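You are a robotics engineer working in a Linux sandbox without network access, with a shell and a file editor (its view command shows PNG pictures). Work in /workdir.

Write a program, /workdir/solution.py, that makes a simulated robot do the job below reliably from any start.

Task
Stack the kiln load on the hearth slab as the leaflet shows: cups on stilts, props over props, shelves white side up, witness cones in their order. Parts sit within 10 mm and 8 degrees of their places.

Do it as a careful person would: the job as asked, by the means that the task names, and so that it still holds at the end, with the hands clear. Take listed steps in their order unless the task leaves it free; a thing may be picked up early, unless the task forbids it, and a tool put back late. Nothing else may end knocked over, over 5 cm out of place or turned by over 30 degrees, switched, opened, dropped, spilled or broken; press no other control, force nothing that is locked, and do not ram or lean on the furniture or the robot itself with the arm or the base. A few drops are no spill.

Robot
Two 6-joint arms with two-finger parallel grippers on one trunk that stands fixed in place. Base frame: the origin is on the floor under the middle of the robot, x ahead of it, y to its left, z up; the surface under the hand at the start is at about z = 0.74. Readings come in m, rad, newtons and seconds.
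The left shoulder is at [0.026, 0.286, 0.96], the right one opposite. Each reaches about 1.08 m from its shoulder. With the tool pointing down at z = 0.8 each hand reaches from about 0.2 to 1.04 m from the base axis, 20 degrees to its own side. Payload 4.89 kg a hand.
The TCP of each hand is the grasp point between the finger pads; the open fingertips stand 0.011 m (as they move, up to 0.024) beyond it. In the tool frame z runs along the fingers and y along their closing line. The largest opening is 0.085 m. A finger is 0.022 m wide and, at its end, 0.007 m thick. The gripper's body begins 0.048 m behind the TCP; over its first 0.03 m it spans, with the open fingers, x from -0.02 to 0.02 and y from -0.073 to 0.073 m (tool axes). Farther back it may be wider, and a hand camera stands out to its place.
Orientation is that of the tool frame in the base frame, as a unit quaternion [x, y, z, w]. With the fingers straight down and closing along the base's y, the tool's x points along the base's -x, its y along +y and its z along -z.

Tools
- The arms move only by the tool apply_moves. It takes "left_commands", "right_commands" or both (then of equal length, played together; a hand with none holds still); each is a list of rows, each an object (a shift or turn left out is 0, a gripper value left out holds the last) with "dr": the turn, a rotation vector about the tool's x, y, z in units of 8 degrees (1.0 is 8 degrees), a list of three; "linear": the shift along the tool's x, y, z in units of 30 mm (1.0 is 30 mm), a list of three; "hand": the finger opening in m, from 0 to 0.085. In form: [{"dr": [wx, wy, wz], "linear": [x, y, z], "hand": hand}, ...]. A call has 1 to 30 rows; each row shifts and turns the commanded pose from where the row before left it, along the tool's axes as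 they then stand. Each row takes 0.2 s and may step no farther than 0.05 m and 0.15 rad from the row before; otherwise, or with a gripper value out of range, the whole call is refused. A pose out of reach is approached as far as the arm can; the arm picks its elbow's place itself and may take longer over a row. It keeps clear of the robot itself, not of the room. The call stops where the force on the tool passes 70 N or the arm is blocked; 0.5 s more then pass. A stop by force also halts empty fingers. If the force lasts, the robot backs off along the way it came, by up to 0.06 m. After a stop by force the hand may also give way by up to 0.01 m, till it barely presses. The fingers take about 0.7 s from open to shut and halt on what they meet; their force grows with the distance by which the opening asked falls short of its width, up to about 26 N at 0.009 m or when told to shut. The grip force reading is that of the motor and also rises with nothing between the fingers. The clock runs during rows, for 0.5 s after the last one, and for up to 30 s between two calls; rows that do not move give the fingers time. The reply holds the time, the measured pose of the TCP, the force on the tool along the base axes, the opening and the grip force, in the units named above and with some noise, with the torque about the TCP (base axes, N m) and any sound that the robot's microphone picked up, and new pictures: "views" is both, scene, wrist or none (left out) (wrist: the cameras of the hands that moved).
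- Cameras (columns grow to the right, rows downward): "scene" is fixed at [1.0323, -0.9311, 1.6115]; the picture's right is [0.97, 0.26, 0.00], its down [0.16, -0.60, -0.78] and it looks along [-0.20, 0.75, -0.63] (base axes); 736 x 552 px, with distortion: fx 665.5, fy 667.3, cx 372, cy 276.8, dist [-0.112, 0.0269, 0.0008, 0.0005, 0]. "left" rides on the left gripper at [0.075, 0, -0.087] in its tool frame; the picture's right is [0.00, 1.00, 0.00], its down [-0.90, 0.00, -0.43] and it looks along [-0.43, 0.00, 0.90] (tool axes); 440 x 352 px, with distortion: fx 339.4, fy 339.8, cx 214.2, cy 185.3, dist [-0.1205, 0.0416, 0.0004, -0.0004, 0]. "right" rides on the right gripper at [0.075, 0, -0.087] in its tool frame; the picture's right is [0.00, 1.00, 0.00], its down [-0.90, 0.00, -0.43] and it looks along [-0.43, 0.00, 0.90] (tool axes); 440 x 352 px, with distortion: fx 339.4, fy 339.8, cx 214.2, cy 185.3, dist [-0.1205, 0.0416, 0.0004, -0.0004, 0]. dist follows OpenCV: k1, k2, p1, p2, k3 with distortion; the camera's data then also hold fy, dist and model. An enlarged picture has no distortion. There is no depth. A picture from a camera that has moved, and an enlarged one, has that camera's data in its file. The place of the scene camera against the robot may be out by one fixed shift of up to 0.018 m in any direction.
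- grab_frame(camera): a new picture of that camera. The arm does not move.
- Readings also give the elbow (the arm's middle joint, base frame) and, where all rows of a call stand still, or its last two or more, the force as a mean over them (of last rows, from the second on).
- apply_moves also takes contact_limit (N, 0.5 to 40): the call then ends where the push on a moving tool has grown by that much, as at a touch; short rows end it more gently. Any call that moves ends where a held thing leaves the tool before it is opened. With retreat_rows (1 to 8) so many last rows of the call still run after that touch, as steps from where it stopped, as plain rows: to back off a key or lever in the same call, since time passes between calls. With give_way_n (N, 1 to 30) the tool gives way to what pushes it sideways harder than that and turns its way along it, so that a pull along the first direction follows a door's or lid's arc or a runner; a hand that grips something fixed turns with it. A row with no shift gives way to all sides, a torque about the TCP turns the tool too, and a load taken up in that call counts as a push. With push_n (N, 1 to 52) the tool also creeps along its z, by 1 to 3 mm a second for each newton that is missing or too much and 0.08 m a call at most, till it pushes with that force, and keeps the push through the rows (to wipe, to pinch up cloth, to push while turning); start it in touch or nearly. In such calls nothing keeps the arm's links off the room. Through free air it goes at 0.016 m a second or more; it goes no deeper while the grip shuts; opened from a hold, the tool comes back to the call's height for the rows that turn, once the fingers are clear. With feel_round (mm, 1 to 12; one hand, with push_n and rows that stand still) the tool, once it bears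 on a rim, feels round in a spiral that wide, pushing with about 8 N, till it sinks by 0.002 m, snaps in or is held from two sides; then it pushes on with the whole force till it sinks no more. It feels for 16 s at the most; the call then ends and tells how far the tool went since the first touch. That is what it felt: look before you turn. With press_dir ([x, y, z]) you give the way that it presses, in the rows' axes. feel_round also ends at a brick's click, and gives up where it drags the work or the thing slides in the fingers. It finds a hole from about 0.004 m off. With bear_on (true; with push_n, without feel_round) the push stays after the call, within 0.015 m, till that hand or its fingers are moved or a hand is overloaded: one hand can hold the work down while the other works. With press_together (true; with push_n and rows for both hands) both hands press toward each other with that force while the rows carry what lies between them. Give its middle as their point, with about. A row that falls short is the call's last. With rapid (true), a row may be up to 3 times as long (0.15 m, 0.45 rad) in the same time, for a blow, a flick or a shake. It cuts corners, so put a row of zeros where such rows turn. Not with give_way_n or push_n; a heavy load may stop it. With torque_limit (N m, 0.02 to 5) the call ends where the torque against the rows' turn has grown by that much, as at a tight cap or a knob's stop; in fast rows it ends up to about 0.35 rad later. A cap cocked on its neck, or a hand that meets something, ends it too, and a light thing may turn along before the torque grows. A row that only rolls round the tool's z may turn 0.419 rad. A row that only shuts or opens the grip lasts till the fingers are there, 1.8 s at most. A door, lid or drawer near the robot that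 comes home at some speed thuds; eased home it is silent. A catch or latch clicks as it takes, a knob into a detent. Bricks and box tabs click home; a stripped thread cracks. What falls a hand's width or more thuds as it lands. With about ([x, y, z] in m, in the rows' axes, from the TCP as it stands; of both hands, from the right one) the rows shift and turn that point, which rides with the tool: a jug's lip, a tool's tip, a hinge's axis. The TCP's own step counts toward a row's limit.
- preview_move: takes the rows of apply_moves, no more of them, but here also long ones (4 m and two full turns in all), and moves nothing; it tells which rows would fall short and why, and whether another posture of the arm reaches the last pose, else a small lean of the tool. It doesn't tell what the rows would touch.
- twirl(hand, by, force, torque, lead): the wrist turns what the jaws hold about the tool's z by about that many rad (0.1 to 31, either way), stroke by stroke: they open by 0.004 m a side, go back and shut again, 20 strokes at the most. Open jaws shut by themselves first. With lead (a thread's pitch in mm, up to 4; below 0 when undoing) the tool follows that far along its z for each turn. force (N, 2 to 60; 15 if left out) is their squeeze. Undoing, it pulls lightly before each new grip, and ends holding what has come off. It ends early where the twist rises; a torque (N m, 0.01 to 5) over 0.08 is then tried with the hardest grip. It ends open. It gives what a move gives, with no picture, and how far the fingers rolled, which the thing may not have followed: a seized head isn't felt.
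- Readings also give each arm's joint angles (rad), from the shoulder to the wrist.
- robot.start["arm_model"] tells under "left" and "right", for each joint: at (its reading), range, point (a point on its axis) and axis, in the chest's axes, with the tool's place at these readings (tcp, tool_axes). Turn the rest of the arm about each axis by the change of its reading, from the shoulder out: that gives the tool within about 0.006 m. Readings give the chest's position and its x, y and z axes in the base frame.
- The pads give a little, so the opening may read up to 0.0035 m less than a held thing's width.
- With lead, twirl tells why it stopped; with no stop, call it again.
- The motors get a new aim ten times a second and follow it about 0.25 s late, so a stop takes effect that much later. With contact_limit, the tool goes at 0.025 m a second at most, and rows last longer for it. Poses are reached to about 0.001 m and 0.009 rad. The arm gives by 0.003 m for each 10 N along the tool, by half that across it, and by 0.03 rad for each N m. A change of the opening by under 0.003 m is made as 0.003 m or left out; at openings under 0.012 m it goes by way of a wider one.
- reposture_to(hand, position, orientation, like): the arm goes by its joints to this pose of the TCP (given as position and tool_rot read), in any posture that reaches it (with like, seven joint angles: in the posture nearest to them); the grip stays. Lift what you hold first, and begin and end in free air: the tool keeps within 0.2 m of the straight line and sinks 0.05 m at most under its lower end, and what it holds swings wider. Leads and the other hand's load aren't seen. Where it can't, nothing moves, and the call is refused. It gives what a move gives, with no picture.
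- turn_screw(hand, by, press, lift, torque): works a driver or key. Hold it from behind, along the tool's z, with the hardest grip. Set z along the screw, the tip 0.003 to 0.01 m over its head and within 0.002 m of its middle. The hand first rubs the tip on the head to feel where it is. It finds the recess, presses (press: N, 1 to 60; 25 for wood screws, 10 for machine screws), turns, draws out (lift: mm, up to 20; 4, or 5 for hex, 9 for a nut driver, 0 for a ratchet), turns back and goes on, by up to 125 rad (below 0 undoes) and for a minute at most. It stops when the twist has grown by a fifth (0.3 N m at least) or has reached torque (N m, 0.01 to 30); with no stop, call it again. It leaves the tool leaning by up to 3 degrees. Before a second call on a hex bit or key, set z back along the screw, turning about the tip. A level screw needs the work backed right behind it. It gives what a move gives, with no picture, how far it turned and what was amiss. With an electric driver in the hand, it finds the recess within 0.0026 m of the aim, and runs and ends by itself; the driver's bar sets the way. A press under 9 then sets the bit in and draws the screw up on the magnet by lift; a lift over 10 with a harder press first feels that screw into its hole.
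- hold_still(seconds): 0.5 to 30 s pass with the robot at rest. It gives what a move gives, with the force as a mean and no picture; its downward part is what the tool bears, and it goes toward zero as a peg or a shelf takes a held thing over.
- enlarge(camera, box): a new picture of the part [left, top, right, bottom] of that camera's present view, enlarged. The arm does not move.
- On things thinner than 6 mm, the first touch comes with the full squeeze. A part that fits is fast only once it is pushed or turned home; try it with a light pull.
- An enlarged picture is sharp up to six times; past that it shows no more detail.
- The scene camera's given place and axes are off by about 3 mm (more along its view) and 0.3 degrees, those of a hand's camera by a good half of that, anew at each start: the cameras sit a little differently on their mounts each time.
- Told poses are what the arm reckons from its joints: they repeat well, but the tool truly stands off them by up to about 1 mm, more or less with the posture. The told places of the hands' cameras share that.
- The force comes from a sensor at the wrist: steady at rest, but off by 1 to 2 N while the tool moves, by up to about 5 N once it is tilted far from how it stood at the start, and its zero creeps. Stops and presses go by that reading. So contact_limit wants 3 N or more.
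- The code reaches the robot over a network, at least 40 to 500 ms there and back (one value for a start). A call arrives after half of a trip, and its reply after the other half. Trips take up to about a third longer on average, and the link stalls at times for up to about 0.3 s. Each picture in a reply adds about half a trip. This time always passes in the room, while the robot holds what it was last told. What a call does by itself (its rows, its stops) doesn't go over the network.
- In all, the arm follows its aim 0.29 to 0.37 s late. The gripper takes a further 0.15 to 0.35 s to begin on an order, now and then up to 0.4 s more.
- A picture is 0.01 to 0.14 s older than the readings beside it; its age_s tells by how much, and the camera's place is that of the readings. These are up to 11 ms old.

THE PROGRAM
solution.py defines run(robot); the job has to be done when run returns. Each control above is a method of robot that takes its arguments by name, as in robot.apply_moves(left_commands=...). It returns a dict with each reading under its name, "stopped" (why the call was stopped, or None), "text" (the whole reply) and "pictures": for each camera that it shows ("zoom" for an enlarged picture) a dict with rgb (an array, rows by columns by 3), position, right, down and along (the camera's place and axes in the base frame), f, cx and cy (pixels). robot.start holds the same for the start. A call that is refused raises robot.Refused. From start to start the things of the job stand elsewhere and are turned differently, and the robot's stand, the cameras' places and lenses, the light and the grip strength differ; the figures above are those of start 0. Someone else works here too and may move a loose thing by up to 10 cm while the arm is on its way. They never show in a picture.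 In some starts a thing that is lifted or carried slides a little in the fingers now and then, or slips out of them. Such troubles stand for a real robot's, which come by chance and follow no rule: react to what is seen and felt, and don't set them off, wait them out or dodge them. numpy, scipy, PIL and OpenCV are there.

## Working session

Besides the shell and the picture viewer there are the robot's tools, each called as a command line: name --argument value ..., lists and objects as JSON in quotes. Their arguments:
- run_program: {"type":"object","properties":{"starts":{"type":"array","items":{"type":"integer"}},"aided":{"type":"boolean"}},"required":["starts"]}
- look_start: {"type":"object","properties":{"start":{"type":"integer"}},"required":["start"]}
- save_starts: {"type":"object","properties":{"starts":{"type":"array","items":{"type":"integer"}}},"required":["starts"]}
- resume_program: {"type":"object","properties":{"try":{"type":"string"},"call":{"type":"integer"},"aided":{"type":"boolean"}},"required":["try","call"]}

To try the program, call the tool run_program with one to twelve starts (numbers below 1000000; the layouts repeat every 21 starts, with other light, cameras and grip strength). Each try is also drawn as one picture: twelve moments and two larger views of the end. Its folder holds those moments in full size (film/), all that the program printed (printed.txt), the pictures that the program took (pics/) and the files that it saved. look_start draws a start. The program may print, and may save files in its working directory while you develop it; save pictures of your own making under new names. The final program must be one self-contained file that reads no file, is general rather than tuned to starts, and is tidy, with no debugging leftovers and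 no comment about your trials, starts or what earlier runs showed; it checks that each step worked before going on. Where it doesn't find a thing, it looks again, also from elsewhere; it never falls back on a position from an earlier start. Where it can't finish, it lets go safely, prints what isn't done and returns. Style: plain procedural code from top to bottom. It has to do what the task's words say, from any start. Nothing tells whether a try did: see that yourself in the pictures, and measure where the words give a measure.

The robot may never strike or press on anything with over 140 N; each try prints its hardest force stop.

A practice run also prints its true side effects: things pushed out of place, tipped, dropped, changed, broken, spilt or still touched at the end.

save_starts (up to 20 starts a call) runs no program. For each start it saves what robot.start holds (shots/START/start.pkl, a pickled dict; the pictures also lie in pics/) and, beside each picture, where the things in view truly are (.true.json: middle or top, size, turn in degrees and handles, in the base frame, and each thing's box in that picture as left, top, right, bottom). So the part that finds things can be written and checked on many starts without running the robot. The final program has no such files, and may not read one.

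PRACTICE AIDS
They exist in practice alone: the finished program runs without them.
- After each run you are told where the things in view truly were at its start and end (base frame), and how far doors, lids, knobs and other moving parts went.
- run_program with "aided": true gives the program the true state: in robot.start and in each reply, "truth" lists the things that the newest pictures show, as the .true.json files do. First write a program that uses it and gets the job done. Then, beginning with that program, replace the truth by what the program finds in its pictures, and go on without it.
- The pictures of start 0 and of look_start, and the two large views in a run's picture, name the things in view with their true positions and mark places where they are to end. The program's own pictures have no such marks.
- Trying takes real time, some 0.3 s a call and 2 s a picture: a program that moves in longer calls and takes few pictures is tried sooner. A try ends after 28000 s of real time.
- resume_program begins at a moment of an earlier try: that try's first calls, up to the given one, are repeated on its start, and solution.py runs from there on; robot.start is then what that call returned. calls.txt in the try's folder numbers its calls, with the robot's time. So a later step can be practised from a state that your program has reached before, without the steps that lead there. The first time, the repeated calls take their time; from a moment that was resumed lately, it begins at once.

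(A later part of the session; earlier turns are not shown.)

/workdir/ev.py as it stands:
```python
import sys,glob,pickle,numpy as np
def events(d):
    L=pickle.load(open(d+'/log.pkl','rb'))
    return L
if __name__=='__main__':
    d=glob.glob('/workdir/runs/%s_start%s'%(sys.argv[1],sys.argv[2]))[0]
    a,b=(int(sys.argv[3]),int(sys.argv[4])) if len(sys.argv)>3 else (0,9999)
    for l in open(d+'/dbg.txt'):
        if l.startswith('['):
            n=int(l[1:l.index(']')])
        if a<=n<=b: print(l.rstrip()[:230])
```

run_program --starts '[65,66,67,68,69,70,71,72,73,74,75,76]' --aided true

```text
start 65: the program ran to its end; ended at 784 s after 269 calls; force stops 0; side effects: none; picture: runs/033_start65/film.png
truly, at the start (base frame, m): hearth slab middle [0.806, 0.029, 0.755], turned -45.0 degrees; tall kiln prop middle [0.622, 0.166, 0.772], turned 143.0 degrees; short kiln prop middle [0.526, 0.031, 0.765], turned 160.0 degrees; tall kiln prop middle [0.569, 0.066, 0.772], turned 151.0 degrees; short kiln prop middle [0.586, 0.006, 0.765], turned 112.0 degrees; tall kiln prop middle [0.745, 0.164, 0.772], turned -58.0 degrees; kiln stilt middle [0.707, -0.125, 0.746], turned -7.0 degrees; chalky espresso cup middle [0.661, 0.08, 0.761], turned -150.0 degrees; kiln stilt middle [0.616, 0.251, 0.746], turned 117.0 degrees; chalky espresso cup middle [0.552, 0.193, 0.761], turned 72.0 degrees; kiln shelf middle [1.043, -0.117, 0.826], turned 135.0 degrees; kiln shelf middle [1.08, -0.147, 0.826], turned 135.0 degrees; cone holder middle [0.644, -0.044, 0.746], turned -138.0 degrees; witness cone middle [0.882, -0.083, 0.76], turned -79.0 degrees; witness cone middle [0.963, -0.279, 0.76], turned 108.0 degrees; witness cone middle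 [0.768, -0.152, 0.76], turned 14.0 degrees
truly, at the end (base frame, m): hearth slab middle [0.806, 0.029, 0.755], turned -45.0 degrees; tall kiln prop middle [0.805, -0.057, 0.802], turned 146.0 degrees; short kiln prop middle [0.721, 0.028, 0.869], turned 122.0 degrees; tall kiln prop middle [0.72, 0.029, 0.802], turned -50.0 degrees; short kiln prop middle [0.805, -0.055, 0.869], turned -91.0 degrees; chalky espresso cup middle [0.78, 0.064, 0.804], turned -148.0 degrees; kiln shelf middle [0.805, 0.028, 0.839], turned -134.0 degrees; kiln shelf middle [0.806, 0.029, 0.898], turned -135.0 degrees; cone holder middle [0.793, 0.021, 0.85], turned -46.0 degrees; witness cone middle [0.794, 0.019, 0.868], turned -166.0 degrees; witness cone middle [0.813, 0.003, 0.868], turned -46.0 degrees; terracotta salt dish middle [0.798, 0.02, 0.914], turned -109.0 degrees
[104] Trouble: the left arm fell short
[105] Trouble: the way to the third short prop is not free
[268] The load is stacked.

start 66: the program ran to its end; ended at 709 s after 254 calls; force stops 0; side effects: none; picture: runs/033_start66/film.png
truly, at the start (base frame, m): hearth slab middle [0.778, 0.062, 0.755], turned -50.0 degrees; tall kiln prop middle [0.772, -0.18, 0.772], turned -128.0 degrees; short kiln prop middle [0.738, 0.236, 0.765], turned -29.0 degrees; tall kiln prop middle [0.531, 0.185, 0.772], turned 127.0 degrees; short kiln prop middle [0.552, -0.038, 0.765], turned -147.0 degrees; tall kiln prop middle [0.662, 0.297, 0.772], turned -83.0 degrees; short kiln prop middle [0.632, 0.197, 0.765], turned -107.0 degrees; kiln stilt middle [0.747, 0.337, 0.746], turned 34.0 degrees; chalky espresso cup middle [0.572, 0.046, 0.761], turned 17.0 degrees; kiln stilt middle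 [0.45, 0.062, 0.746], turned 84.0 degrees; chalky espresso cup middle [0.567, 0.245, 0.761], turned -97.0 degrees; kiln shelf middle [0.999, -0.139, 0.826], turned 0.0 degrees; kiln shelf middle [1.025, -0.18, 0.826], turned 0.0 degrees; cone holder middle [0.682, -0.103, 0.746], turned -120.0 degrees; witness cone middle [0.878, -0.068, 0.76], turned 161.0 degrees; witness cone middle [0.93, -0.039, 0.76], turned -172.0 degrees
truly, at the end (base frame, m): hearth slab middle [0.778, 0.062, 0.755], turned -50.0 degrees; tall kiln prop middle [0.771, -0.024, 0.802], turned -169.0 degrees; short kiln prop middle [0.693, 0.068, 0.869], turned -30.0 degrees; tall kiln prop middle [0.693, 0.068, 0.802], turned -85.0 degrees; short kiln prop middle [0.771, -0.022, 0.869], turned -113.0 degrees; kiln stilt middle [0.811, 0.032, 0.776], turned 72.0 degrees; chalky espresso cup middle [0.811, 0.034, 0.804], turned -101.0 degrees; kiln shelf middle [0.777, 0.064, 0.839], turned -139.0 degrees; kiln shelf middle [0.777, 0.062, 0.898], turned -139.0 degrees; cone holder middle [0.769, 0.053, 0.85], turned -49.0 degrees; witness cone middle [0.767, 0.054, 0.868], turned 71.0 degrees; witness cone middle [0.785, 0.034, 0.868], turned 71.0 degrees; terracotta salt dish middle [0.769, 0.055, 0.914], turned -122.0 degrees
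[253] The load is stacked.

start 67: the program ran to its end; ended at 828 s after 281 calls; force stops 0; side effects: none; picture: runs/033_start67/film.png
truly, at the start (base frame, m): hearth slab middle [0.802, 0.042, 0.755], turned -127.0 degrees; tall kiln prop middle [0.784, 0.44, 0.772], turned -132.0 degrees; short kiln prop middle [0.685, 0.115, 0.765], turned -20.0 degrees; tall kiln prop middle [0.797, 0.35, 0.772], turned -100.0 degrees; short kiln prop middle [0.625, 0.054, 0.765], turned 131.0 degrees; tall kiln prop middle [0.742, 0.272, 0.772], turned 28.0 degrees; short kiln prop middle [0.554, 0.161, 0.765], turned -14.0 degrees; kiln stilt middle [0.69, 0.19, 0.746], turned 35.0 degrees; chalky espresso cup middle [0.508, 0.212, 0.761], turned 102.0 degrees; kiln stilt middle [0.472, 0.046, 0.746], turned 81.0 degrees; chalky espresso cup middle [0.572, -0.004, 0.761], turned -160.0 degrees; kiln shelf middle [1.03, -0.139, 0.826], turned 0.0 degrees; kiln shelf middle [1.044, -0.186, 0.826], turned 0.0 degrees; cone holder middle [0.594, -0.1, 0.746], turned 21.0 degrees; witness cone middle [0.759, -0.154, 0.76], turned 62.0 degrees; witness cone middle [0.87, -0.105, 0.76], turned -146.0 degrees
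truly, at the end (base frame, m): hearth slab middle [0.802, 0.042, 0.755], turned -127.0 degrees; tall kiln prop middle [0.718, 0.03, 0.802], turned -128.0 degrees; short kiln prop middle [0.79, 0.125, 0.869], turned -19.0 degrees; tall kiln prop middle [0.85, 0.003, 0.802], turned -44.0 degrees; short kiln prop middle [0.851, 0.005, 0.869], turned 132.0 degrees; tall kiln prop middle [0.79, 0.126, 0.802], turned 3.0 degrees; short kiln prop middle [0.719, 0.03, 0.869], turned -14.0 degrees; kiln stilt middle [0.781, 0.002, 0.776], turned -8.0 degrees; chalky espresso cup middle [0.782, 0.002, 0.804], turned -158.0 degrees; kiln shelf middle [0.802, 0.042, 0.839], turned -127.0 degrees; kiln shelf middle [0.801, 0.042, 0.898], turned -127.0 degrees; cone holder middle [0.794, 0.05, 0.85], turned -127.0 degrees; witness cone middle [0.779, 0.031, 0.868], turned -7.0 degrees; terracotta salt dish middle [0.795, 0.048, 0.914], turned 108.0 degrees
[280] The load is stacked.

start 68: the program ran to its end; ended at 864 s after 282 calls; force stops 0; side effects: none; picture: runs/033_start68/film.png
truly, at the start (base frame, m): hearth slab middle [0.816, 0.066, 0.755], turned -43.0 degrees; tall kiln prop middle [0.503, 0.031, 0.772], turned -40.0 degrees; short kiln prop middle [0.592, 0.139, 0.765], turned -169.0 degrees; tall kiln prop middle [0.666, 0.313, 0.772], turned -6.0 degrees; short kiln prop middle [0.615, -0.105, 0.765], turned 133.0 degrees; tall kiln prop middle [0.752, 0.417, 0.772], turned 179.0 degrees; short kiln prop middle [0.581, -0.035, 0.765], turned -143.0 degrees; kiln stilt middle [0.658, 0.03, 0.746], turned 87.0 degrees; chalky espresso cup middle [0.578, 0.318, 0.761], turned 36.0 degrees; kiln stilt middle [0.679, 0.174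, 0.746], turned 111.0 degrees; chalky espresso cup middle [0.553, 0.207, 0.761], turned -58.0 degrees; kiln shelf middle [0.992, -0.116, 0.826], turned 135.0 degrees; kiln shelf middle [1.027, -0.148, 0.826], turned 135.0 degrees; cone holder middle [0.725, -0.094, 0.746], turned -74.0 degrees; witness cone middle [0.821, -0.219, 0.76], turned -172.0 degrees; witness cone middle [1.033, -0.263, 0.76], turned -162.0 degrees
truly, at the end (base frame, m): hearth slab middle [0.816, 0.066, 0.755], turned -43.0 degrees; tall kiln prop middle [0.732, 0.062, 0.802], turned -42.0 degrees; short kiln prop middle [0.592, 0.139, 0.765], turned -169.0 degrees; tall kiln prop middle [0.82, -0.019, 0.802], turned -14.0 degrees; short kiln prop middle [0.615, -0.105, 0.765], turned 133.0 degrees; short kiln prop middle [0.581, -0.035, 0.765], turned -143.0 degrees; kiln stilt middle [0.853, 0.042, 0.776], turned 78.0 degrees; chalky espresso cup middle [0.853, 0.042, 0.804], turned -56.0 degrees; kiln shelf middle [0.816, 0.067, 0.839], turned -133.0 degrees; kiln shelf middle [1.027, -0.148, 0.826], turned -31.0 degrees; cone holder middle [0.815, 0.048, 0.85], turned -38.0 degrees; witness cone middle [0.795, 0.063, 0.868], turned -158.0 degrees; witness cone middle [0.813, 0.049, 0.868], turned 82.0 degrees; witness cone middle [0.834, 0.032, 0.868], turned 82.0 degrees; terracotta salt dish middle [0.703, -0.258, 0.751], turned 119.0 degrees
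[52] Trouble: the fingers missed the blue cup
[54] Trouble: the blue cup is not where it was
[80] Trouble: the left arm fell short
[87] Trouble: a move was stopped: stopped in row 10 (right hand): the held thing left the tool; the commanded 
[281] Not done: holder, yellow cone, pink cone, purple cone, first short prop, second short prop, third short prop, second shelf, dish

start 69: the program ran to its end; ended at 99 s after 26 calls; force stops 0; side effects: none; picture: runs/033_start69/film.png
truly, at the start (base frame, m): hearth slab middle [0.78, 0.004, 0.755], turned -43.0 degrees; tall kiln prop middle [0.626, 0.163, 0.772], turned -13.0 degrees; short kiln prop middle [0.651, 0.114, 0.765], turned 136.0 degrees; tall kiln prop middle [0.686, 0.347, 0.772], turned -56.0 degrees; short kiln prop middle [0.516, -0.085, 0.765], turned 43.0 degrees; tall kiln prop middle [0.741, 0.142, 0.772], turned 57.0 degrees; short kiln prop middle [0.675, 0.219, 0.765], turned -75.0 degrees; kiln stilt middle [0.532, -0.004, 0.746], turned 175.0 degrees; chalky espresso cup middle [0.566, 0.108, 0.761], turned 38.0 degrees; kiln stilt middle [0.569, 0.253, 0.746], turned -167.0 degrees; chalky espresso cup middle [0.52, 0.178, 0.761], turned -71.0 degrees; kiln shelf middle [1.018, -0.108, 0.826], turned 135.0 degrees; kiln shelf middle [1.047, -0.146, 0.826], turned 135.0 degrees; cone holder middle [0.771, -0.209, 0.746], turned -112.0 degrees; witness cone middle [0.891, -0.12, 0.76], turned -68.0 degrees; witness cone middle [1.079, -0.209, 0.76], turned 57.0 degrees
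truly, at the end (base frame, m): hearth slab middle [0.78, 0.004, 0.755], turned -43.0 degrees; tall kiln prop middle [0.626, 0.163, 0.772], turned -13.0 degrees; short kiln prop middle [0.651, 0.114, 0.765], turned 136.0 degrees; tall kiln prop middle [0.686, 0.347, 0.772], turned -56.0 degrees; short kiln prop middle [0.516, -0.085, 0.765], turned 43.0 degrees; tall kiln prop middle [0.741, 0.142, 0.772], turned 57.0 degrees; short kiln prop middle [0.675, 0.219, 0.765], turned -75.0 degrees; kiln stilt middle [0.532, -0.004, 0.746], turned 175.0 degrees; chalky espresso cup middle [0.566, 0.108, 0.761], turned 38.0 degrees; kiln stilt middle [0.569, 0.253, 0.746], turned -167.0 degrees; chalky espresso cup middle [0.52, 0.178, 0.761], turned -71.0 degrees; kiln shelf middle [1.018, -0.108, 0.826], turned 135.0 degrees; kiln shelf middle [1.047, -0.146, 0.826], turned 135.0 degrees; cone holder middle [0.771, -0.209, 0.746], turned -112.0 degrees; witness cone middle [0.891, -0.12, 0.76], turned -68.0 degrees; witness cone middle [1.079, -0.209, 0.76], turned 57.0 degrees
[25] Trouble: the slab, the leaflet or the rack was not found
[25] Trouble: the slab, the leaflet or the rack was not found

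start 70: the program ran to its end; ended at 964 s after 338 calls; force stops 0; side effects: none; picture: runs/033_start70/film.png
truly, at the start (base frame, m): hearth slab middle [0.806, 0.028, 0.755], turned -45.0 degrees; tall kiln prop middle [0.695, 0.103, 0.772], turned -145.0 degrees; short kiln prop middle [0.723, -0.079, 0.765], turned -160.0 degrees; tall kiln prop middle [0.52, 0.138, 0.772], turned 48.0 degrees; short kiln prop middle [0.624, 0.024, 0.765], turned -161.0 degrees; tall kiln prop middle [0.636, 0.257, 0.772], turned 30.0 degrees; short kiln prop middle [0.767, 0.186, 0.765], turned -90.0 degrees; kiln stilt middle [0.591, 0.087, 0.746], turned 65.0 degrees; chalky espresso cup middle [0.59, 0.188, 0.761], turned 118.0 degrees; kiln stilt middle [0.712, 0.384, 0.746], turned 121.0 degrees; chalky espresso cup middle [0.636, -0.076, 0.761], turned -38.0 degrees; kiln shelf middle [1.002, -0.125, 0.826], turned 135.0 degrees; kiln shelf middle [1.033, -0.161, 0.826], turned 135.0 degrees; cone holder middle [0.672, -0.152, 0.746], turned -136.0 degrees; witness cone middle [0.949, -0.248, 0.76], turned 109.0 degrees; witness cone middle [0.728, 0.161, 0.76], turned 89.0 degrees
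truly, at the end (base frame, m): hearth slab middle [0.806, 0.028, 0.755], turned -45.0 degrees; tall kiln prop middle [0.806, -0.057, 0.802], turned -155.0 degrees; short kiln prop middle [0.723, -0.079, 0.765], turned -160.0 degrees; tall kiln prop middle [0.722, 0.03, 0.802], turned 8.0 degrees; short kiln prop middle [0.624, 0.024, 0.765], turned -161.0 degrees; short kiln prop middle [0.767, 0.186, 0.765], turned -90.0 degrees; kiln stilt middle [0.779, 0.064, 0.776], turned 74.0 degrees; chalky espresso cup middle [0.779, 0.063, 0.804], turned 121.0 degrees; kiln shelf middle [0.805, 0.028, 0.839], turned -135.0 degrees; kiln shelf middle [1.033, -0.161, 0.826], turned -45.0 degrees; cone holder middle [0.798, 0.019, 0.85], turned -45.0 degrees; witness cone middle [0.777, 0.039, 0.868], turned 75.0 degrees; witness cone middle [0.796, 0.02, 0.868], turned 75.0 degrees; witness cone middle [0.923, -0.295, 0.76], turned 117.0 degrees; terracotta salt dish middle [0.891, -0.091, 0.751], turned -137.0 degrees
[128] Trouble: the fingers missed the holder
[130] Trouble: the holder is not where it was
[188] Trouble: the cone did not meet the holder
[192] Trouble: the cone did not meet the holder
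[337] Not done: yellow cone, pink cone, purple cone, first short prop, second short prop, third short prop, second shelf, dish

start 71: the program ran to its end; ended at 737 s after 259 calls; force stops 0; side effects: none; picture: runs/033_start71/film.png
truly, at the start (base frame, m): hearth slab middle [0.815, 0.066, 0.755], turned -43.0 degrees; tall kiln prop middle [0.695, -0.018, 0.772], turned -31.0 degrees; short kiln prop middle [0.685, 0.213, 0.765], turned 16.0 degrees; tall kiln prop middle [0.641, 0.184, 0.772], turned -143.0 degrees; short kiln prop middle [0.609, 0.266, 0.765], turned 43.0 degrees; tall kiln prop middle [0.575, 0.137, 0.772], turned 61.0 degrees; short kiln prop middle [0.709, 0.29, 0.765], turned 82.0 degrees; kiln stilt middle [0.484, 0.009, 0.746], turned -141.0 degrees; chalky espresso cup middle [0.631, 0.078, 0.761], turned 132.0 degrees; kiln stilt middle [0.749, 0.372, 0.746], turned -68.0 degrees; chalky espresso cup middle [0.559, 0.044, 0.761], turned 23.0 degrees; kiln shelf middle [1.024, -0.114, 0.826], turned 135.0 degrees; kiln shelf middle [1.058, -0.148, 0.826], turned 135.0 degrees; cone holder middle [0.589, -0.062, 0.746], turned -128.0 degrees; witness cone middle [0.902, -0.045, 0.76], turned -109.0 degrees; witness cone middle [0.777, -0.177, 0.76], turned -137.0 degrees
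truly, at the end (base frame, m): hearth slab middle [0.815, 0.066, 0.755], turned -43.0 degrees; tall kiln prop middle [0.818, -0.019, 0.802], turned -26.0 degrees; short kiln prop middle [0.818, -0.019, 0.869], turned 47.0 degrees; tall kiln prop middle [0.732, 0.065, 0.802], turned 60.0 degrees; short kiln prop middle [0.73, 0.064, 0.869], turned 83.0 degrees; kiln stilt middle [0.852, 0.043, 0.776], turned -44.0 degrees; chalky espresso cup middle [0.851, 0.042, 0.804], turned 25.0 degrees; kiln shelf middle [0.815, 0.067, 0.839], turned -133.0 degrees; kiln shelf middle [0.815, 0.067, 0.898], turned -133.0 degrees; cone holder middle [0.811, 0.054, 0.85], turned -46.0 degrees; witness cone middle [0.827, 0.035, 0.868], turned 74.0 degrees; terracotta salt dish middle [0.808, 0.059, 0.914], turned -2.0 degrees
[258] The load is stacked.

start 72: the program ran to its end; ended at 813 s after 252 calls; force stops 0; side effects: none; picture: runs/033_start72/film.png
truly, at the start (base frame, m): hearth slab middle [0.775, 0.064, 0.755], turned -43.0 degrees; tall kiln prop middle [0.62, 0.163, 0.772], turned -143.0 degrees; short kiln prop middle [0.588, 0.292, 0.765], turned -40.0 degrees; tall kiln prop middle [0.719, 0.344, 0.772], turned -106.0 degrees; short kiln prop middle [0.419, 0.052, 0.765], turned 72.0 degrees; tall kiln prop middle [0.688, 0.19, 0.772], turned -83.0 degrees; short kiln prop middle [0.666, 0.372, 0.765], turned -44.0 degrees; kiln stilt middle [0.521, 0.106, 0.746], turned -119.0 degrees; chalky espresso cup middle [0.636, -0.011, 0.761], turned 37.0 degrees; kiln stilt middle [0.711, -0.083, 0.746], turned -86.0 degrees; chalky espresso cup middle [0.473, 0.188, 0.761], turned -147.0 degrees; kiln shelf middle [1.014, -0.116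, 0.826], turned 0.0 degrees; kiln shelf middle [1.049, -0.15, 0.826], turned 0.0 degrees; cone holder middle [0.638, -0.126, 0.746], turned -92.0 degrees; witness cone middle [0.898, -0.14, 0.76], turned -95.0 degrees; witness cone middle [0.886, -0.045, 0.76], turned 80.0 degrees
truly, at the end (base frame, m): hearth slab middle [0.775, 0.064, 0.755], turned -43.0 degrees; tall kiln prop middle [0.778, -0.021, 0.802], turned -140.0 degrees; short kiln prop middle [0.691, 0.06, 0.869], turned -34.0 degrees; tall kiln prop middle [0.691, 0.061, 0.802], turned -84.0 degrees; short kiln prop middle [0.778, -0.021, 0.869], turned -40.0 degrees; kiln stilt middle [0.813, 0.041, 0.776], turned -42.0 degrees; chalky espresso cup middle [0.814, 0.04, 0.804], turned 152.0 degrees; kiln shelf middle [0.774, 0.062, 0.839], turned -133.0 degrees; kiln shelf middle [0.774, 0.063, 0.898], turned -133.0 degrees; cone holder middle [0.77, 0.052, 0.85], turned -43.0 degrees; witness cone middle [0.772, 0.054, 0.868], turned -43.0 degrees; witness cone middle [0.791, 0.036, 0.868], turned -43.0 degrees; terracotta salt dish middle [0.768, 0.055, 0.914], turned 103.0 degrees
[251] The load is stacked.

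start 73: the program ran to its end; ended at 460 s after 146 calls; force stops 0; side effects: ks cone0 is still touched; picture: runs/033_start73/film.png
truly, at the start (base frame, m): hearth slab middle [0.796, 0.033, 0.755], turned -50.0 degrees; tall kiln prop middle [0.628, 0.131, 0.772], turned -115.0 degrees; short kiln prop middle [0.692, 0.162, 0.765], turned 148.0 degrees; tall kiln prop middle [0.683, 0.221, 0.772], turned 37.0 degrees; short kiln prop middle [0.475, 0.08, 0.765], turned -61.0 degrees; tall kiln prop middle [0.723, 0.315, 0.772], turned 152.0 degrees; short kiln prop middle [0.558, 0.129, 0.765], turned 19.0 degrees; kiln stilt middle [0.65, -0.021, 0.746], turned 18.0 degrees; chalky espresso cup middle [0.538, -0.022, 0.761], turned 79.0 degrees; kiln stilt middle [0.604, 0.218, 0.746], turned 168.0 degrees; chalky espresso cup middle [0.633, 0.35, 0.761], turned 163.0 degrees; kiln shelf middle [0.942, -0.061, 0.826], turned 135.0 degrees; kiln shelf middle [0.97, -0.1, 0.826], turned 135.0 degrees; cone holder middle [0.735, -0.246, 0.746], turned 88.0 degrees; witness cone middle [0.623, -0.118, 0.76], turned -129.0 degrees; witness cone middle [0.649, -0.141, 0.76], turned 179.0 degrees
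truly, at the end (base frame, m): hearth slab middle [0.796, 0.033, 0.755], turned -50.0 degrees; tall kiln prop middle [0.789, -0.052, 0.802], turned -114.0 degrees; short kiln prop middle [0.692, 0.162, 0.765], turned 148.0 degrees; tall kiln prop middle [0.712, 0.039, 0.802], turned 38.0 degrees; short kiln prop middle [0.475, 0.08, 0.765], turned -61.0 degrees; short kiln prop middle [0.558, 0.129, 0.765], turned 19.0 degrees; kiln stilt middle [0.83, 0.004, 0.776], turned 66.0 degrees; chalky espresso cup middle [0.829, 0.003, 0.804], turned 161.0 degrees; kiln shelf middle [0.795, 0.033, 0.839], turned -139.0 degrees; kiln shelf middle [0.97, -0.1, 0.826], turned -47.0 degrees; cone holder middle [0.788, 0.023, 0.85], turned -50.0 degrees; witness cone middle [0.128, -0.252, 1.149], turned 60.0 degrees; witness cone middle [0.649, -0.141, 0.76], turned 179.0 degrees; witness cone middle [0.59, 0.047, 0.76], turned 28.0 degrees; terracotta salt dish middle [0.824, -0.305, 0.751], turned 59.0 degrees
[143] Trouble: the hand has no room to set the yellow cone down
[143] Trouble: there is no room to put the yellow cone down
[143] Trouble: there is no room to put the yellow cone down
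[143] Trouble: there is no room to put the yellow cone down
[145] Not done: yellow cone, pink cone, purple cone, first short prop, second short prop, third short prop, second shelf, dish

start 74: the program ran to its end; ended at 628 s after 235 calls; force stops 0; side effects: ks short0 is still touched; picture: runs/033_start74/film.png
truly, at the start (base frame, m): hearth slab middle [0.82, 0.041, 0.755], turned -44.0 degrees; tall kiln prop middle [0.749, 0.187, 0.772], turned 94.0 degrees; short kiln prop middle [0.651, 0.085, 0.765], turned 141.0 degrees; tall kiln prop middle [0.959, -0.03, 0.772], turned 12.0 degrees; short kiln prop middle [0.519, 0.069, 0.765], turned -23.0 degrees; tall kiln prop middle [0.616, 0.193, 0.772], turned 121.0 degrees; short kiln prop middle [0.558, -0.092, 0.765], turned 164.0 degrees; kiln stilt middle [0.425, 0.06, 0.746], turned -68.0 degrees; chalky espresso cup middle [0.717, -0.186, 0.761], turned -113.0 degrees; kiln stilt middle [0.722, 0.3, 0.746], turned 180.0 degrees; chalky espresso cup middle [0.688, 0.382, 0.761], turned 89.0 degrees; kiln shelf middle [0.99, -0.146, 0.826], turned 135.0 degrees; kiln shelf middle [1.027, -0.176, 0.826], turned 135.0 degrees; cone holder middle [0.626, -0.016, 0.746], turned -37.0 degrees; witness cone middle [0.67, -0.074, 0.76], turned -82.0 degrees; witness cone middle [0.876, -0.299, 0.76], turned -102.0 degrees
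truly, at the end (base frame, m): hearth slab middle [0.82, 0.041, 0.755], turned -44.0 degrees; tall kiln prop middle [0.82, -0.045, 0.802], turned 99.0 degrees; short kiln prop middle [0.132, -0.252, 1.127], turned -148.0 degrees; short kiln prop middle [0.734, 0.038, 0.869], turned -28.0 degrees; tall kiln prop middle [0.734, 0.039, 0.802], turned 122.0 degrees; short kiln prop middle [0.861, 0.084, 0.869], turned 162.0 degrees; chalky espresso cup middle [0.789, 0.075, 0.804], turned -39.0 degrees; kiln stilt middle [0.856, 0.016, 0.776], turned -166.0 degrees; chalky espresso cup middle [0.854, 0.016, 0.804], turned 92.0 degrees; kiln shelf middle [0.819, 0.04, 0.839], turned -133.0 degrees; kiln shelf middle [1.027, -0.176, 0.826], turned -39.0 degrees; cone holder middle [0.812, 0.029, 0.85], turned -42.0 degrees; witness cone middle [0.792, 0.045, 0.868], turned -162.0 degrees; witness cone middle [0.814, 0.031, 0.868], turned -42.0 degrees; witness cone middle [0.833, 0.009, 0.868], turned -162.0 degrees; terracotta salt dish middle [0.915, -0.096, 0.751], turned 51.0 degrees
[216] Trouble: the third short prop did not come to rest where it should
[219] Trouble: the third short prop did not come to rest where it should
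[223] Trouble: the third short prop did not come to rest where it should
[226] Trouble: the third short prop did not come to rest where it should
[234] Not done: third short prop, second shelf, dish

start 75: the program ran to its end; ended at 438 s after 146 calls; force stops 0; side effects: ks cone0 is still touched; picture: runs/033_start75/film.png
truly, at the start (base frame, m): hearth slab middle [0.795, 0.059, 0.755], turned -31.0 degrees; tall kiln prop middle [0.734, 0.32, 0.772], turned 137.0 degrees; short kiln prop middle [0.462, 0.157, 0.765], turned -154.0 degrees; tall kiln prop middle [0.588, 0.143, 0.772], turned -44.0 degrees; short kiln prop middle [0.611, 0.255, 0.765], turned -170.0 degrees; tall kiln prop middle [0.735, 0.398, 0.772], turned -28.0 degrees; short kiln prop middle [0.611, 0.337, 0.765], turned -93.0 degrees; kiln stilt middle [0.583, 0.206, 0.746], turned 49.0 degrees; chalky espresso cup middle [0.557, -0.057, 0.761], turned 158.0 degrees; kiln stilt middle [0.504, 0.067, 0.746], turned -1.0 degrees; chalky espresso cup middle [0.68, -0.105, 0.761], turned 28.0 degrees; kiln shelf middle [1.022, -0.139, 0.826], turned 0.0 degrees; kiln shelf middle [1.054, -0.175, 0.826], turned 0.0 degrees; cone holder middle [0.748, -0.319, 0.746], turned 38.0 degrees; witness cone middle [0.886, -0.106, 0.76], turned 93.0 degrees; witness cone middle [0.606, -0.165, 0.76], turned 150.0 degrees
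truly, at the end (base frame, m): hearth slab middle [0.795, 0.059, 0.755], turned -31.0 degrees; short kiln prop middle [0.462, 0.157, 0.765], turned -154.0 degrees; tall kiln prop middle [0.714, 0.039, 0.802], turned -72.0 degrees; short kiln prop middle [0.611, 0.255, 0.765], turned -170.0 degrees; tall kiln prop middle [0.816, -0.024, 0.802], turned -32.0 degrees; short kiln prop middle [0.611, 0.337, 0.765], turned -93.0 degrees; kiln stilt middle [0.763, 0.087, 0.776], turned 90.0 degrees; kiln stilt middle [0.838, 0.042, 0.776], turned 88.0 degrees; chalky espresso cup middle [0.838, 0.042, 0.804], turned -22.0 degrees; kiln shelf middle [0.795, 0.059, 0.839], turned -121.0 degrees; kiln shelf middle [1.054, -0.175, 0.826], turned -46.0 degrees; cone holder middle [0.789, 0.048, 0.85], turned -31.0 degrees; witness cone middle [0.128, -0.255, 1.146], turned 165.0 degrees; witness cone middle [0.606, -0.165, 0.76], turned 150.0 degrees; witness cone middle [0.735, -0.223, 0.76], turned 1.0 degrees; terracotta salt dish middle [0.932, -0.046, 0.751], turned 83.0 degrees
[143] Trouble: the hand has no room to set the yellow cone down
[143] Trouble: there is no room to put the yellow cone down
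[143] Trouble: there is no room to put the yellow cone down
[143] Trouble: there is no room to put the yellow cone down
[145] Not done: yellow cone, pink cone, purple cone, first short prop, second short prop, third short prop, second shelf, dish

start 76: the program ran to its end; ended at 663 s after 254 calls; force stops 0; side effects: none; picture: runs/033_start76/film.png
truly, at the start (base frame, m): hearth slab middle [0.803, 0.031, 0.755], turned -45.0 degrees; tall kiln prop middle [0.667, -0.008, 0.772], turned -81.0 degrees; short kiln prop middle [0.521, 0.012, 0.765], turned 91.0 degrees; tall kiln prop middle [0.703, 0.26, 0.772], turned -110.0 degrees; short kiln prop middle [0.511, 0.181, 0.765], turned 31.0 degrees; tall kiln prop middle [0.596, 0.085, 0.772], turned 26.0 degrees; short kiln prop middle [0.663, 0.308, 0.765], turned 74.0 degrees; kiln stilt middle [0.569, -0.053, 0.746], turned 179.0 degrees; chalky espresso cup middle [0.626, -0.103, 0.761], turned -22.0 degrees; kiln stilt middle [0.667, 0.128, 0.746], turned 13.0 degrees; chalky espresso cup middle [0.488, -0.079, 0.761], turned 114.0 degrees; kiln shelf middle [1.012, -0.15, 0.826], turned 0.0 degrees; kiln shelf middle [1.055, -0.173, 0.826], turned 0.0 degrees; cone holder middle [0.625, 0.201, 0.746], turned 175.0 degrees; witness cone middle [0.928, -0.073, 0.76], turned -43.0 degrees; witness cone middle [0.803, -0.275, 0.76], turned -136.0 degrees
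truly, at the end (base frame, m): hearth slab middle [0.803, 0.031, 0.755], turned -45.0 degrees; tall kiln prop middle [0.717, 0.033, 0.802], turned -80.0 degrees; short kiln prop middle [0.717, 0.032, 0.869], turned 34.0 degrees; tall kiln prop middle [0.801, -0.053, 0.802], turned 23.0 degrees; short kiln prop middle [0.801, -0.054, 0.869], turned 67.0 degrees; kiln stilt middle [0.838, 0.006, 0.776], turned 76.0 degrees; chalky espresso cup middle [0.837, 0.007, 0.804], turned 116.0 degrees; kiln shelf middle [0.803, 0.033, 0.839], turned -135.0 degrees; kiln shelf middle [0.802, 0.032, 0.898], turned -135.0 degrees; cone holder middle [0.796, 0.025, 0.85], turned -45.0 degrees; witness cone middle [0.794, 0.026, 0.868], turned 74.0 degrees; witness cone middle [0.817, 0.007, 0.868], turned -45.0 degrees; terracotta salt dish middle [0.795, 0.025, 0.914], turned 123.0 degrees
[253] The load is stacked.
```

```bash
cd /workdir && python3 ev2.py 033 | grep -v "cone slid" | cut -c1-200
```

```text
033_start65

033_start66
   254 t=708.3 witness cone moved [0.752, 0.07, 0.868] -> [0.785, 0.034, 0.868] yaw -169.0->71.0 tilt 0
033_start67
   281 t=827.4 witness cone moved [0.795, 0.054, 0.868] -> [0.779, 0.031, 0.868] yaw -8.0->-7.0 tilt 0
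033_start68
   49 t=186.5 chalky espresso cup moved [0.578, 0.318, 0.761] -> [0.528, 0.277, 0.761] yaw 36.0->26.0 tilt 0
   50 t=190.0 chalky espresso cup moved [0.528, 0.277, 0.761] -> [0.523, 0.273, 0.761] yaw 26.0->26.0 tilt 0
   87 t=315.4 third tall prop slid [-26.9   2.6  67.6] base [ 32.9  40.7 -50.5] tilt 0 open 0.0163
   87 t=315.4 {'right': 'third tall prop'} stopped in row 10 (right hand): the held thing left the tool; the comm
   260 t=812.2 witness cone moved [0.811, 0.053, 0.868] -> [0.811, 0.05, 0.868] yaw 78.0->81.0 tilt 0
   261 t=814.9 cone holder moved [0.813, 0.052, 0.85] -> [0.813, 0.049, 0.85] yaw -43.0->-36.0 tilt 0
   282 t=863.1 witness cone moved [0.892, -0.356, 0.76] -> [0.834, 0.032, 0.868] yaw -160.0->82.0 tilt 0
033_start69

033_start70
   86 t=270.0 second tall prop slid [0.1 0.7 3. ] base [-0.7  0.1 -3. ] tilt 0 open 0.0239
   126 t=380.0 cone holder moved [0.672, -0.152, 0.746] -> [0.634, -0.086, 0.746] yaw -136.0->-133.0 tilt 0
   227 t=596.5 cone holder moved [0.799, 0.012, 0.85] -> [0.799, 0.009, 0.851] yaw -46.0->-46.0 tilt 0
   227 t=596.5 witness cone moved [0.778, 0.032, 0.868] -> [0.778, 0.029, 0.868] yaw 74.0->74.0 tilt 0
   228 t=599.0 witness cone moved [0.778, 0.029, 0.868] -> [0.778, 0.029, 0.937] yaw 74.0->74.0 tilt 0
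   228 t=599.0 witness cone moved [0.798, 0.011, 0.868] -> [0.797, 0.011, 0.937] yaw 75.0->74.0 tilt 0
   229 t=600.2 witness cone moved [0.778, 0.029, 0.937] -> [0.776, 0.039, 0.932] yaw 74.0->75.0 tilt 1
   229 t=600.2 witness cone moved [0.797, 0.011, 0.937] -> [0.796, 0.02, 0.932] yaw 74.0->75.0 tilt 1
   230 t=602.2 witness cone moved [0.776, 0.039, 0.932] -> [0.776, 0.039, 0.888] yaw 75.0->75.0 tilt 1
   230 t=602.2 witness cone moved [0.796, 0.02, 0.932] -> [0.796, 0.02, 0.888] yaw 75.0->75.0 tilt 1
   231 t=604.1 witness cone moved [0.776, 0.039, 0.888] -> [0.777, 0.039, 0.872] yaw 75.0->75.0 tilt 1
   231 t=604.1 witness cone moved [0.796, 0.02, 0.888] -> [0.796, 0.02, 0.872] yaw 75.0->75.0 tilt 1
   232 t=606.3 witness cone moved [0.777, 0.039, 0.872] -> [0.777, 0.039, 0.868] yaw 75.0->75.0 tilt 1
   232 t=606.3 witness cone moved [0.796, 0.02, 0.872] -> [0.796, 0.02, 0.868] yaw 75.0->75.0 tilt 1
   338 t=963.6 witness cone moved [0.728, 0.161, 0.76] -> [0.923, -0.295, 0.76] yaw 89.0->117.0 tilt 0
033_start71
   112 t=366.4 first shelf slid [-0.2  0.1  4.3] base [-1.4  4.  -0.1] tilt 1 open 0.0092
   236 t=677.2 second shelf slid [ 1.4 -0.7  3.7] base [ 3.8  1.3 -0.7] tilt 1 open 0.0092
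   259 t=736.4 witness cone moved [0.811, 0.058, 0.868] -> [0.827, 0.035, 0.868] yaw -44.0->74.0 tilt 0
033_start72

033_start73
   111 t=366.1 first shelf slid [-0.6 -0.7  3.9] base [ 3.9  0.8 -0.7] tilt 1 open 0.0092
033_start74
   214 t=592.6 third short prop slid [-0.5  0.9 17.7] base [  0.8  -0.6 -17.7] tilt 1 open 0.0259
   235 t=627.4 witness cone moved [0.876, -0.299, 0.76] -> [0.833, 0.009, 0.868] yaw -102.0->-162.0 tilt 0
033_start75
   130 t=399.9 holder slid [ 0.6 -0.1  5.4] base [ 0.4 -0.3 -5.4] tilt 2 open 0.0269
033_start76
   217 t=566.7 third short prop slid [ 1.4 -0.3  3.5] base [-0.3 -0.7 -3.7] tilt 0 open 0.024
   254 t=663.2 witness cone moved [0.777, 0.046, 0.868] -> [0.817, 0.007, 0.868] yaw -45.0->-45.0 tilt 0
```

```bash
cd /workdir && python3 ev.py 033 68 45 200 | cut -c1-170 | grep -v "grip\|down \|off " | head -90
```

```text
[47]   look 0.79 [-0.2  0.  -0. ] [-0.  0.  2.]
[47] blue cup right 0.0 tilt 12
[48]   look 0.87 [ 1.1 -0.5  0. ] [ 0. -0. -0.]
[52] Trouble: the fingers missed the blue cup
[53] blue cup right 0.0 tilt 12
[54]   look 0.00 [ 3.8 -1.9  0. ] [ 0. -0.  0.]
[54] Trouble: the blue cup is not where it was
[56]    looked 0 []
[56] blue cup right 0.0 tilt 12
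[57]   look 0.85 [-0.3  0.9  0. ] [ 0.  0. -0.]
[62]   held 0.72 False [-0.3 -0.3 -0.4] [-0. -1.  0.] open 47.9
[67]   look 0.86 [0.5 0.4 0. ] [0. 0. 0.]
[67] green cup right 0.0 tilt 12
[68]   look 0.84 [0.5 0.3 0. ] [ 0. -0.  0.]
[73]   held 0.80 False [ 0.  -0.1  0.1] [-0. -0.  0.] open 48.5
[78]   look 0.83 [-0.  0.  0.] [ 0. -0.  0.]
[78] first tall prop left 7.0 tilt 62 aside {'0': 11.8, '2': 8.5, 'leaflet': 8.0, 'third tall prop': 11.7, 'self': 3.6}
[80] Trouble: the left arm fell short
[80] third tall prop right 0.1 tilt 24 aside
[82]   look 0.87 [ 0.9 -0.2 -0. ] [-0. -0.  0.]
[87]    !! call 87 stopped in row 10 (right hand): the held thing left the tool; the commanded pose is now the measured one []
[87] Trouble: a move was stopped: stopped in row 10 (right hand): the held thing left the tool; the commanded pose is now the measured one
[89]    looked 0 []
[89] first tall prop left 6.1 tilt 61 aside {'leaflet': 14.5, 'self': 5.0}
[94]   look 0.92 [1.1 0.6 0. ] [-0. -0. -0.]
[105]   held 0.84 False [ 0.1  0.3 -2.1] [ 0.  -0.3 -0.1] open 24.0
[110]   look 0.92 [-0.1  0.2  0. ] [-0. -0. -0.]
[110] first tall prop right 0.6 tilt 24
[112]   look 0.87 [ 0.1 -2.  -0. ] [ 0.  0. -0.]
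[117]   held 0.78 False [ 0.3  0.3 -0.6] [ 0.   1.3 -0. ] open 24.0
[122]   look 0.81 [-0.5  0.2 -0. ] [-0. -0.  0.]
[122] second tall prop right 0.0 tilt 0
[123]   look 0.84 [ 0.3 -0.1  0. ] [-0. -0.  0.]
[128]   held 0.71 False [-0.1  0.3  0.9] [ 0.1  1.2 -0. ] open 24.8
[133]   look 0.71 [0.5 0.5 0. ] [-0. -0.  0.]
[133] third tall prop right 0.0 tilt 0
[134]   look 0.84 [ 0.2 -0.6  0. ] [0. 0. 0.]
[139]   held 0.75 False [0.  0.3 1. ] [ 0.1  1.3 -0. ] open 24.0
[144]   look 0.75 [-0.1  0.6  0. ] [ 0. -0. -0.]
[144] pink cone right 4.2 tilt 35 aside
[147]   look 0.94 [-1.7 -0.4  0. ] [-0.  0.  1.]
[152]   held 0.92 False [ 0.1 -0.3 -0.6] [-0.  -0.8 -0. ] open 15.1
[158]   look 0.94 [0.1 0.1 0. ] [-0.   0.  -0.1]
[158] first shelf right 2.0 tilt 50
[159]   look 0.85 [-1.3 -1.6 -0. ] [-0.1 -0.3 -0. ]
[168]   held 0.89 False [-0.3 -0.1  1.2] [ 0.6  0.3 -0.6] open 9.2
[174]   look 0.85 [-0.   0.3  0.1] [-0.3 -0.1 -0.1]
[174] holder right 1.4 tilt 24
[179]   look 0.90 [-0.5  1.1  0. ] [-0.   0.  -0.7]
[184]   held 0.88 False [ 0.  -0.8  0. ] [-0.  -0.6 -0.1] open 26.9
[190]   look 0.95 [0.4 0.6 0. ] [0. 0. 0.]
[190] yellow cone right 1.6 tilt 12
[193]   look 0.95 [-1.1 -1.2 -0. ] [-0.  -0.   1.7]
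[198]   held 0.79 False [ 2.2 -0.3 -3.9] [ 0.  -1.5 -0. ] open 13.9
```

```bash
cd /workdir && python3 ev.py 033 68 200 282 | cut -c1-170 | grep -v "grip\|ways\|start\| end" | head -70; echo; python3 ev.py 033 70 176 232 | cut -c1-170 | grep -v "grip\|ways\|start\| end" | head -50
```

```text
[201]    level 0.5
[202]    rim 0.87 0.81 holder [ 0.5 -1.5  0.3] cone [-0.7 -0.9 -0.1] to go [ 0.6 -3.5  0. ] [ 0.9 -0.4  1.6]
[207]   look 0.84 [1.  0.3 0. ] [-0.  -0.   0.1]
[208]   look 0.52 [-0.2  0.1  0. ] [-0.  -0.  -0.4]
[208]   off [ 1.7 -0.5  0. ] -0.1
[208] pink cone right 2.2 tilt 12
[210]   look 0.91 [-0.  -0.3  0. ] [-0.  -0.  -0.2]
[216]   held 0.69 False [ 1.4 -0.4 -3.5] [ 0.   0.2 -0. ] open 13.9
[219]    level 0.2
[220]    rim 0.94 0.81 holder [-0.4  0.7  0. ] cone [-0.5  0.8 -0.2] to go [-2.8  1.2  0. ] [ 0.8 -0.1  0.3]
[225]   look 0.95 [ 0.7 -1.2  0. ] [ 0.   0.  -0.1]
[226]   look 0.78 [-0.   1.7  0. ] [-0.   0.   1.2]
[226]   off [-0.1  0.4  0. ] 1.2
[226] purple cone right 3.1 tilt 12
[228]   look 0.92 [-0.2 -0.3 -0. ] [-0. -0. -5.]
[233]   held 0.74 True [ 2.1  0.4 -4.8] [ 0.1 -3.4 -0. ] open 14.8
[236]    level 4.7
[237]    rim 0.90 0.55 holder [-0.3 -0.3  0.2] cone [-0.5 -0.2 -4.6] to go [ 3.2 -2.1  0. ] [ 0.2 -1.  -2.8]
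[243]    level 0.1
[244]    rim 0.91 0.47 holder [ 0.2 -0.4  0.2] cone [-0.   0.1  0. ] to go [ 2.8 -3.2  0. ] [-0.6 -0.3 -1.1]
[250]    level -0.2
[251]    rim 0.78 0.52 holder [ 0.4 -1.7  0.2] cone [ 0.1 -0.1  0.2] to go [ 2.9 -3.7  0. ] [-0.8 -1.1 -0.9]
[255]   look 0.13 [-0.5 -2.9 -0. ] [0.  0.  3.4]
[256]   look 0.92 [ 3.7 -1.8  0. ] [ 0.  -0.   2.9]
[256]   off [ 7.1 -1.4  0. ] -117.1
[256] purple cone right 2.9 tilt 12
[258]   look 0.70 [-2.1  1.5  0. ] [-0.   0.   0.8]
[263]   held 0.70 False [ 2.5 -0.5 -3.3] [-0.   2.5  0. ] open 13.3
[266]    level -0.2
[267]    rim 0.44 0.83 holder [5.1 1.  0.1] cone [0.8 0.5 0.3] to go [ 0.1  2.4 -0. ] [ 2.1  2.  -1.6]
[273]    level 0.6
[274]    rim 0.83 0.83 holder [-2.8 -5.  -0.2] cone [-0.6  0.1 -0.9] to go [-2.3 -0.4 -0. ] [-0.1  0.1  6.9]
[279]   look 0.88 [ 0.8 -1.4  0. ] [ 0.  0. -0.]
[280]   look 0.57 [0.3 0.2 0. ] [-0.   0.   0.3]
[280]   off [5.5 1.2 0. ] -115.1
[280] Trouble: no hand can get at the holder
[280] Trouble: no hand can get at the holder
[280] Trouble: no hand can get at the holder
[280] Trouble: no hand can get at the holder
[280] Trouble: no hand can get at the holder
[280] Trouble: no hand can get at the holder
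[281] Not done: holder, yellow cone, pink cone, purple cone, first short prop, second short prop, third short prop, second shelf, dish
[282] cpu 102.9

[176]    rim 0.91 0.50 holder [ 0.7 -0.5  0.2] cone [ 0.8 -0.5 -1.6] to go [ 1.  -2.8  0. ] [-1.1  0.9  2.8]
[182]    level 0.1
[183]    rim 0.86 0.62 holder [ 0.1 -2.   0.3] cone [ 0.4  0.  -0. ] to go [ 1.1 -5.1  0. ] [-0.4  1.   4.5]
[188]    level 16.4
[188] Trouble: the cone did not meet the holder
[190]   held 0.63 False [-0.1  0.1  0.5] [0.  0.7 0. ] open 13.2
[192]    level 17.1
[192] Trouble: the cone did not meet the holder
[194]   held 0.68 False [-1.   0.1  4. ] [0.1 0.7 0. ] open 12.7
[196]    level 16.9
[196] Trouble: the cone did not meet the holder
[198]   held 0.62 False [ 2.4 -0.1 -0.5] [ 0.  -1.7  0. ] open 12.7
[201]   down 2.5 [0.4 0.3] [1.1 0.4 0.2]
[204]   look 0.91 [-2.6 -2.3  0. ] [  0.    0.  -11.8]
[204]   off [-2.4 -2.   0. ] 108.1
[204] pink cone right 1.9 tilt 12
[206]   look 0.90 [-0.4 -0.6  0. ] [0. 0. 0.]
[212]   held 0.84 False [-1.1  0.5  3.6] [0.1 1.2 0. ] open 14.0
[215]    level 0.3
[216]    rim 0.93 0.85 holder [-0.7 -3.3  0. ] cone [-0.1 -1.2 -0.3] to go [-3.6 -0.2  0. ] [0.4 0.2 0.7]
[221]   look 0.95 [ 0.9 -1.8 -0. ] [0.  0.  0.3]
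[222]   look 0.52 [0.8 0.6 0. ] [-0.   0.   0.2]
[222]   off [ 3.1 -2.7  0. ] 0.3
[222] holder right 3.4 tilt 0
[224]   look 0.95 [-0.   0.1 -0. ] [ 0.  0. -0.]
[229]   held 0.74 False [-0.9  0.7  0.7] [ 0.  -0.6  0.2] open 27.2
[232]   down 0.7 [0.2 0.3] [ 0.7 -0.1  0.4]
```

```bash
cd /workdir && python3 ev.py 033 68 226 256 | cut -c1-170; echo; python3 ev.py 033 70 160 190 | cut -c1-170; cat mont.py; grep -h "  end" runs/033*/dbg.txt | cut -c1-100 | head -50
```

```text
[226]   look 0.78 [-0.   1.7  0. ] [-0.   0.   1.2]
[226]   off [-0.1  0.4  0. ] 1.2
[226] purple cone right 3.1 tilt 12
[228]   look 0.92 [-0.2 -0.3 -0. ] [-0. -0. -5.]
[231]   grip 14.8 30.2 [ 0.3  0.2 -0.2]
[233]   held 0.74 True [ 2.1  0.4 -4.8] [ 0.1 -3.4 -0. ] open 14.8
[236]    level 4.7
[237]    rim 0.90 0.55 holder [-0.3 -0.3  0.2] cone [-0.5 -0.2 -4.6] to go [ 3.2 -2.1  0. ] [ 0.2 -1.  -2.8]
[237]    ways [ 4.1 -0.  -0.4] deepest 4.6
[238]    start [ 0.1 -0.3 -0.2]
[239]    end 17 [ 1.8 -5.4  6. ] [-1.1  0.5  2.1]
[243]    level 0.1
[244]    rim 0.91 0.47 holder [ 0.2 -0.4  0.2] cone [-0.   0.1  0. ] to go [ 2.8 -3.2  0. ] [-0.6 -0.3 -1.1]
[244]    ways [ 4.3 -0.  -0.4] deepest 4.5
[245]    start [ 0.5 -0.5 -0.5]
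[246]    end 16 [ 2.4 -7.7  5.7] [-1.7  0.4 -0.3]
[250]    level -0.2
[251]    rim 0.78 0.52 holder [ 0.4 -1.7  0.2] cone [ 0.1 -0.1  0.2] to go [ 2.9 -3.7  0. ] [-0.8 -1.1 -0.9]
[251]    ways [ 4.4 -0.  -1.3] deepest 4.2
[252]    start [-0.3  0.7  0.3]
[253]    end 17 [ 0.2 -1.  -0.7] [-1.6  1.  -0.5]
[255]   look 0.13 [-0.5 -2.9 -0. ] [0.  0.  3.4]
[256]   look 0.92 [ 3.7 -1.8  0. ] [ 0.  -0.   2.9]
[256]   off [ 7.1 -1.4  0. ] -117.1
[256] purple cone right 2.9 tilt 12

[160]    end 18 [ 0.4 -0.2 -0.3] [ 0.1 -0.5  0.1]
[163]   look 0.95 [ 1.5 -1.3  0. ] [-0.  -0.  -0.8]
[164]   look 0.84 [-0.8  1.5  0. ] [-0.   0.  -0.1]
[164]   off [1.4 0.6 0. ] -120.8
[164] pink cone right 3.4 tilt 12
[166]   look 0.94 [-0.8 -0.5 -0. ] [-0.   0.  -0.4]
[169]   grip 15.5 34.4 [-0.4 -0.1  0.1]
[172]   held 0.51 True [-2.8 -0.3  0.6] [-0.1 -4.1 -0. ] open 13.6
[175]    level 1.7
[176]    rim 0.91 0.50 holder [ 0.7 -0.5  0.2] cone [ 0.8 -0.5 -1.6] to go [ 1.  -2.8  0. ] [-1.1  0.9  2.8]
[176]    ways [-0.5  6.5 -0. ] deepest 5.9
[177]    start [ 0.1  0.1 -0.3]
[178]    end 17 [ 1.3 -3.1  5.7] [0.5 0.2 0.5]
[182]    level 0.1
[183]    rim 0.86 0.62 holder [ 0.1 -2.   0.3] cone [ 0.4  0.  -0. ] to go [ 1.1 -5.1  0. ] [-0.4  1.   4.5]
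[183]    ways [0.4 6.7 0. ] deepest 5.6
[184]    start [ 0.2  0.  -0.1]
[185]    end 17 [ 1.1 -6.7  5.4] [0.5 0.4 0.7]
[188]    level 16.4
[188] Trouble: the cone did not meet the holder
[190]   held 0.63 False [-0.1  0.1  0.5] [0.  0.7 0. ] open 13.2
import sys, numpy as np
from PIL import Image, ImageDraw
def mont(files,out,cols=3,scale=1.0,label=True):
    ims=[Image.open(f).convert('RGB') if isinstance(f,str) else Image.fromarray(f) for f in files]
    ims=[i.resize((int(i.width*scale),int(i.height*scale)),Image.BICUBIC) for i in ims]
    w=max(i.width for i in ims);h=max(i.height for i in ims)
    M=Image.new('RGB',(w*cols,h*((len(ims)+cols-1)//cols)))
    for k,i in enumerate(ims):
        if label and isinstance(files[k],str): ImageDraw.Draw(i).text((3,3),files[k].split('/')[-1],fill=(255,0,255))
        M.paste(i,((k%cols)*w,(k//cols)*h))
    M.save(out)
if __name__=='__main__':
    mont(sys.argv[4:],sys.argv[1],int(sys.argv[2]),float(sys.argv[3]))
[165]    end 16 [ 0.1 -0.7 -0.7] [-0.8 -0.5  1.4]
[182]    end 17 [ 0.1 -0.6 -0.3] [-0.3 -1.1 -0.4]
[199]    end 17 [ 0.2  0.7 -0.2] [-0.1  0.   0. ]
[150]    end 17 [-0.4 -0.5 -0.5] [-0.3  0.5  0.1]
[168]    end 16 [0.2 0.3 0.3] [ 0.4  0.  -0.3]
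[186]    end 17 [-0.1 -0.5 -0. ] [ 0.4  0.5 -0.6]
[175]    end 16 [ 0.2 -0.3  0.8] [-0.3  0.   0.6]
[194]    end 16 [0.2 0.2 0. ] [-0.2  0.3 -0.1]
[212]    end 16 [ 0.2 -0.3 -0.4] [-0.2  0.4  0.2]
[204]    end 17 [-0.5  0.3 -1. ] [-1.8  1.1 -0.1]
[222]    end 16 [-0.3 -0.2  0.1] [-1.4  0.9 -0.5]
[239]    end 17 [ 1.8 -5.4  6. ] [-1.1  0.5  2.1]
[246]    end 16 [ 2.4 -7.7  5.7] [-1.7  0.4 -0.3]
[253]    end 17 [ 0.2 -1.  -0.7] [-1.6  1.  -0.5]
[269]    end 19 [ 0.5 -4.9  7.2] [-1.3  0.7  0.4]
[276]    end 18 [ 0.5 -0.2 -0.2] [-1.2  0.8 -0.6]
[160]    end 18 [ 0.4 -0.2 -0.3] [ 0.1 -0.5  0.1]
[178]    end 17 [ 1.3 -3.1  5.7] [0.5 0.2 0.5]
[185]    end 17 [ 1.1 -6.7  5.4] [0.5 0.4 0.7]
[218]    end 16 [ 0.1 -0.7 -0.1] [ 0.8 -0.3 -0.2]
[152]    end 16 [-0.8 -0.3 -0. ] [-0.6 -1.5  1. ]
[171]    end 17 [-0.1 -0.1 -0.7] [ 0.4 -0.1  1.2]
[190]    end 19 [-0.2  0.6 -0.1] [ 0.2 -0.7  1.8]
[147]    end 16 [ 0.8 -0.2 -0.2] [-0.6 -0.7 -0.5]
[165]    end 16 [ 0.6  0.4 -0.1] [-0.6 -1.4  0.1]
[182]    end 16 [-0.7 -0.1 -0.5] [-0.6 -1.9 -0.3]
[146]    end 16 [-0.1 -0.4  0.1] [ 0.3 -0.7  1.6]
[163]    end 16 [-0.6  0.7  0.4] [-0.4  0.2  0.9]
[182]    end 17 [-0.1  0.8  0.7] [0.2 0.8 0.2]
[149]    end 16 [ 0.6  0.  -0.1] [ 0.1  0.3 -0.5]
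[167]    end 16 [ 0.1  0.4 -0.1] [-0.2  1.  -0.5]
[184]    end 17 [ 0.5  0.4 -0.3] [ 0.3  0.2 -0.3]
```

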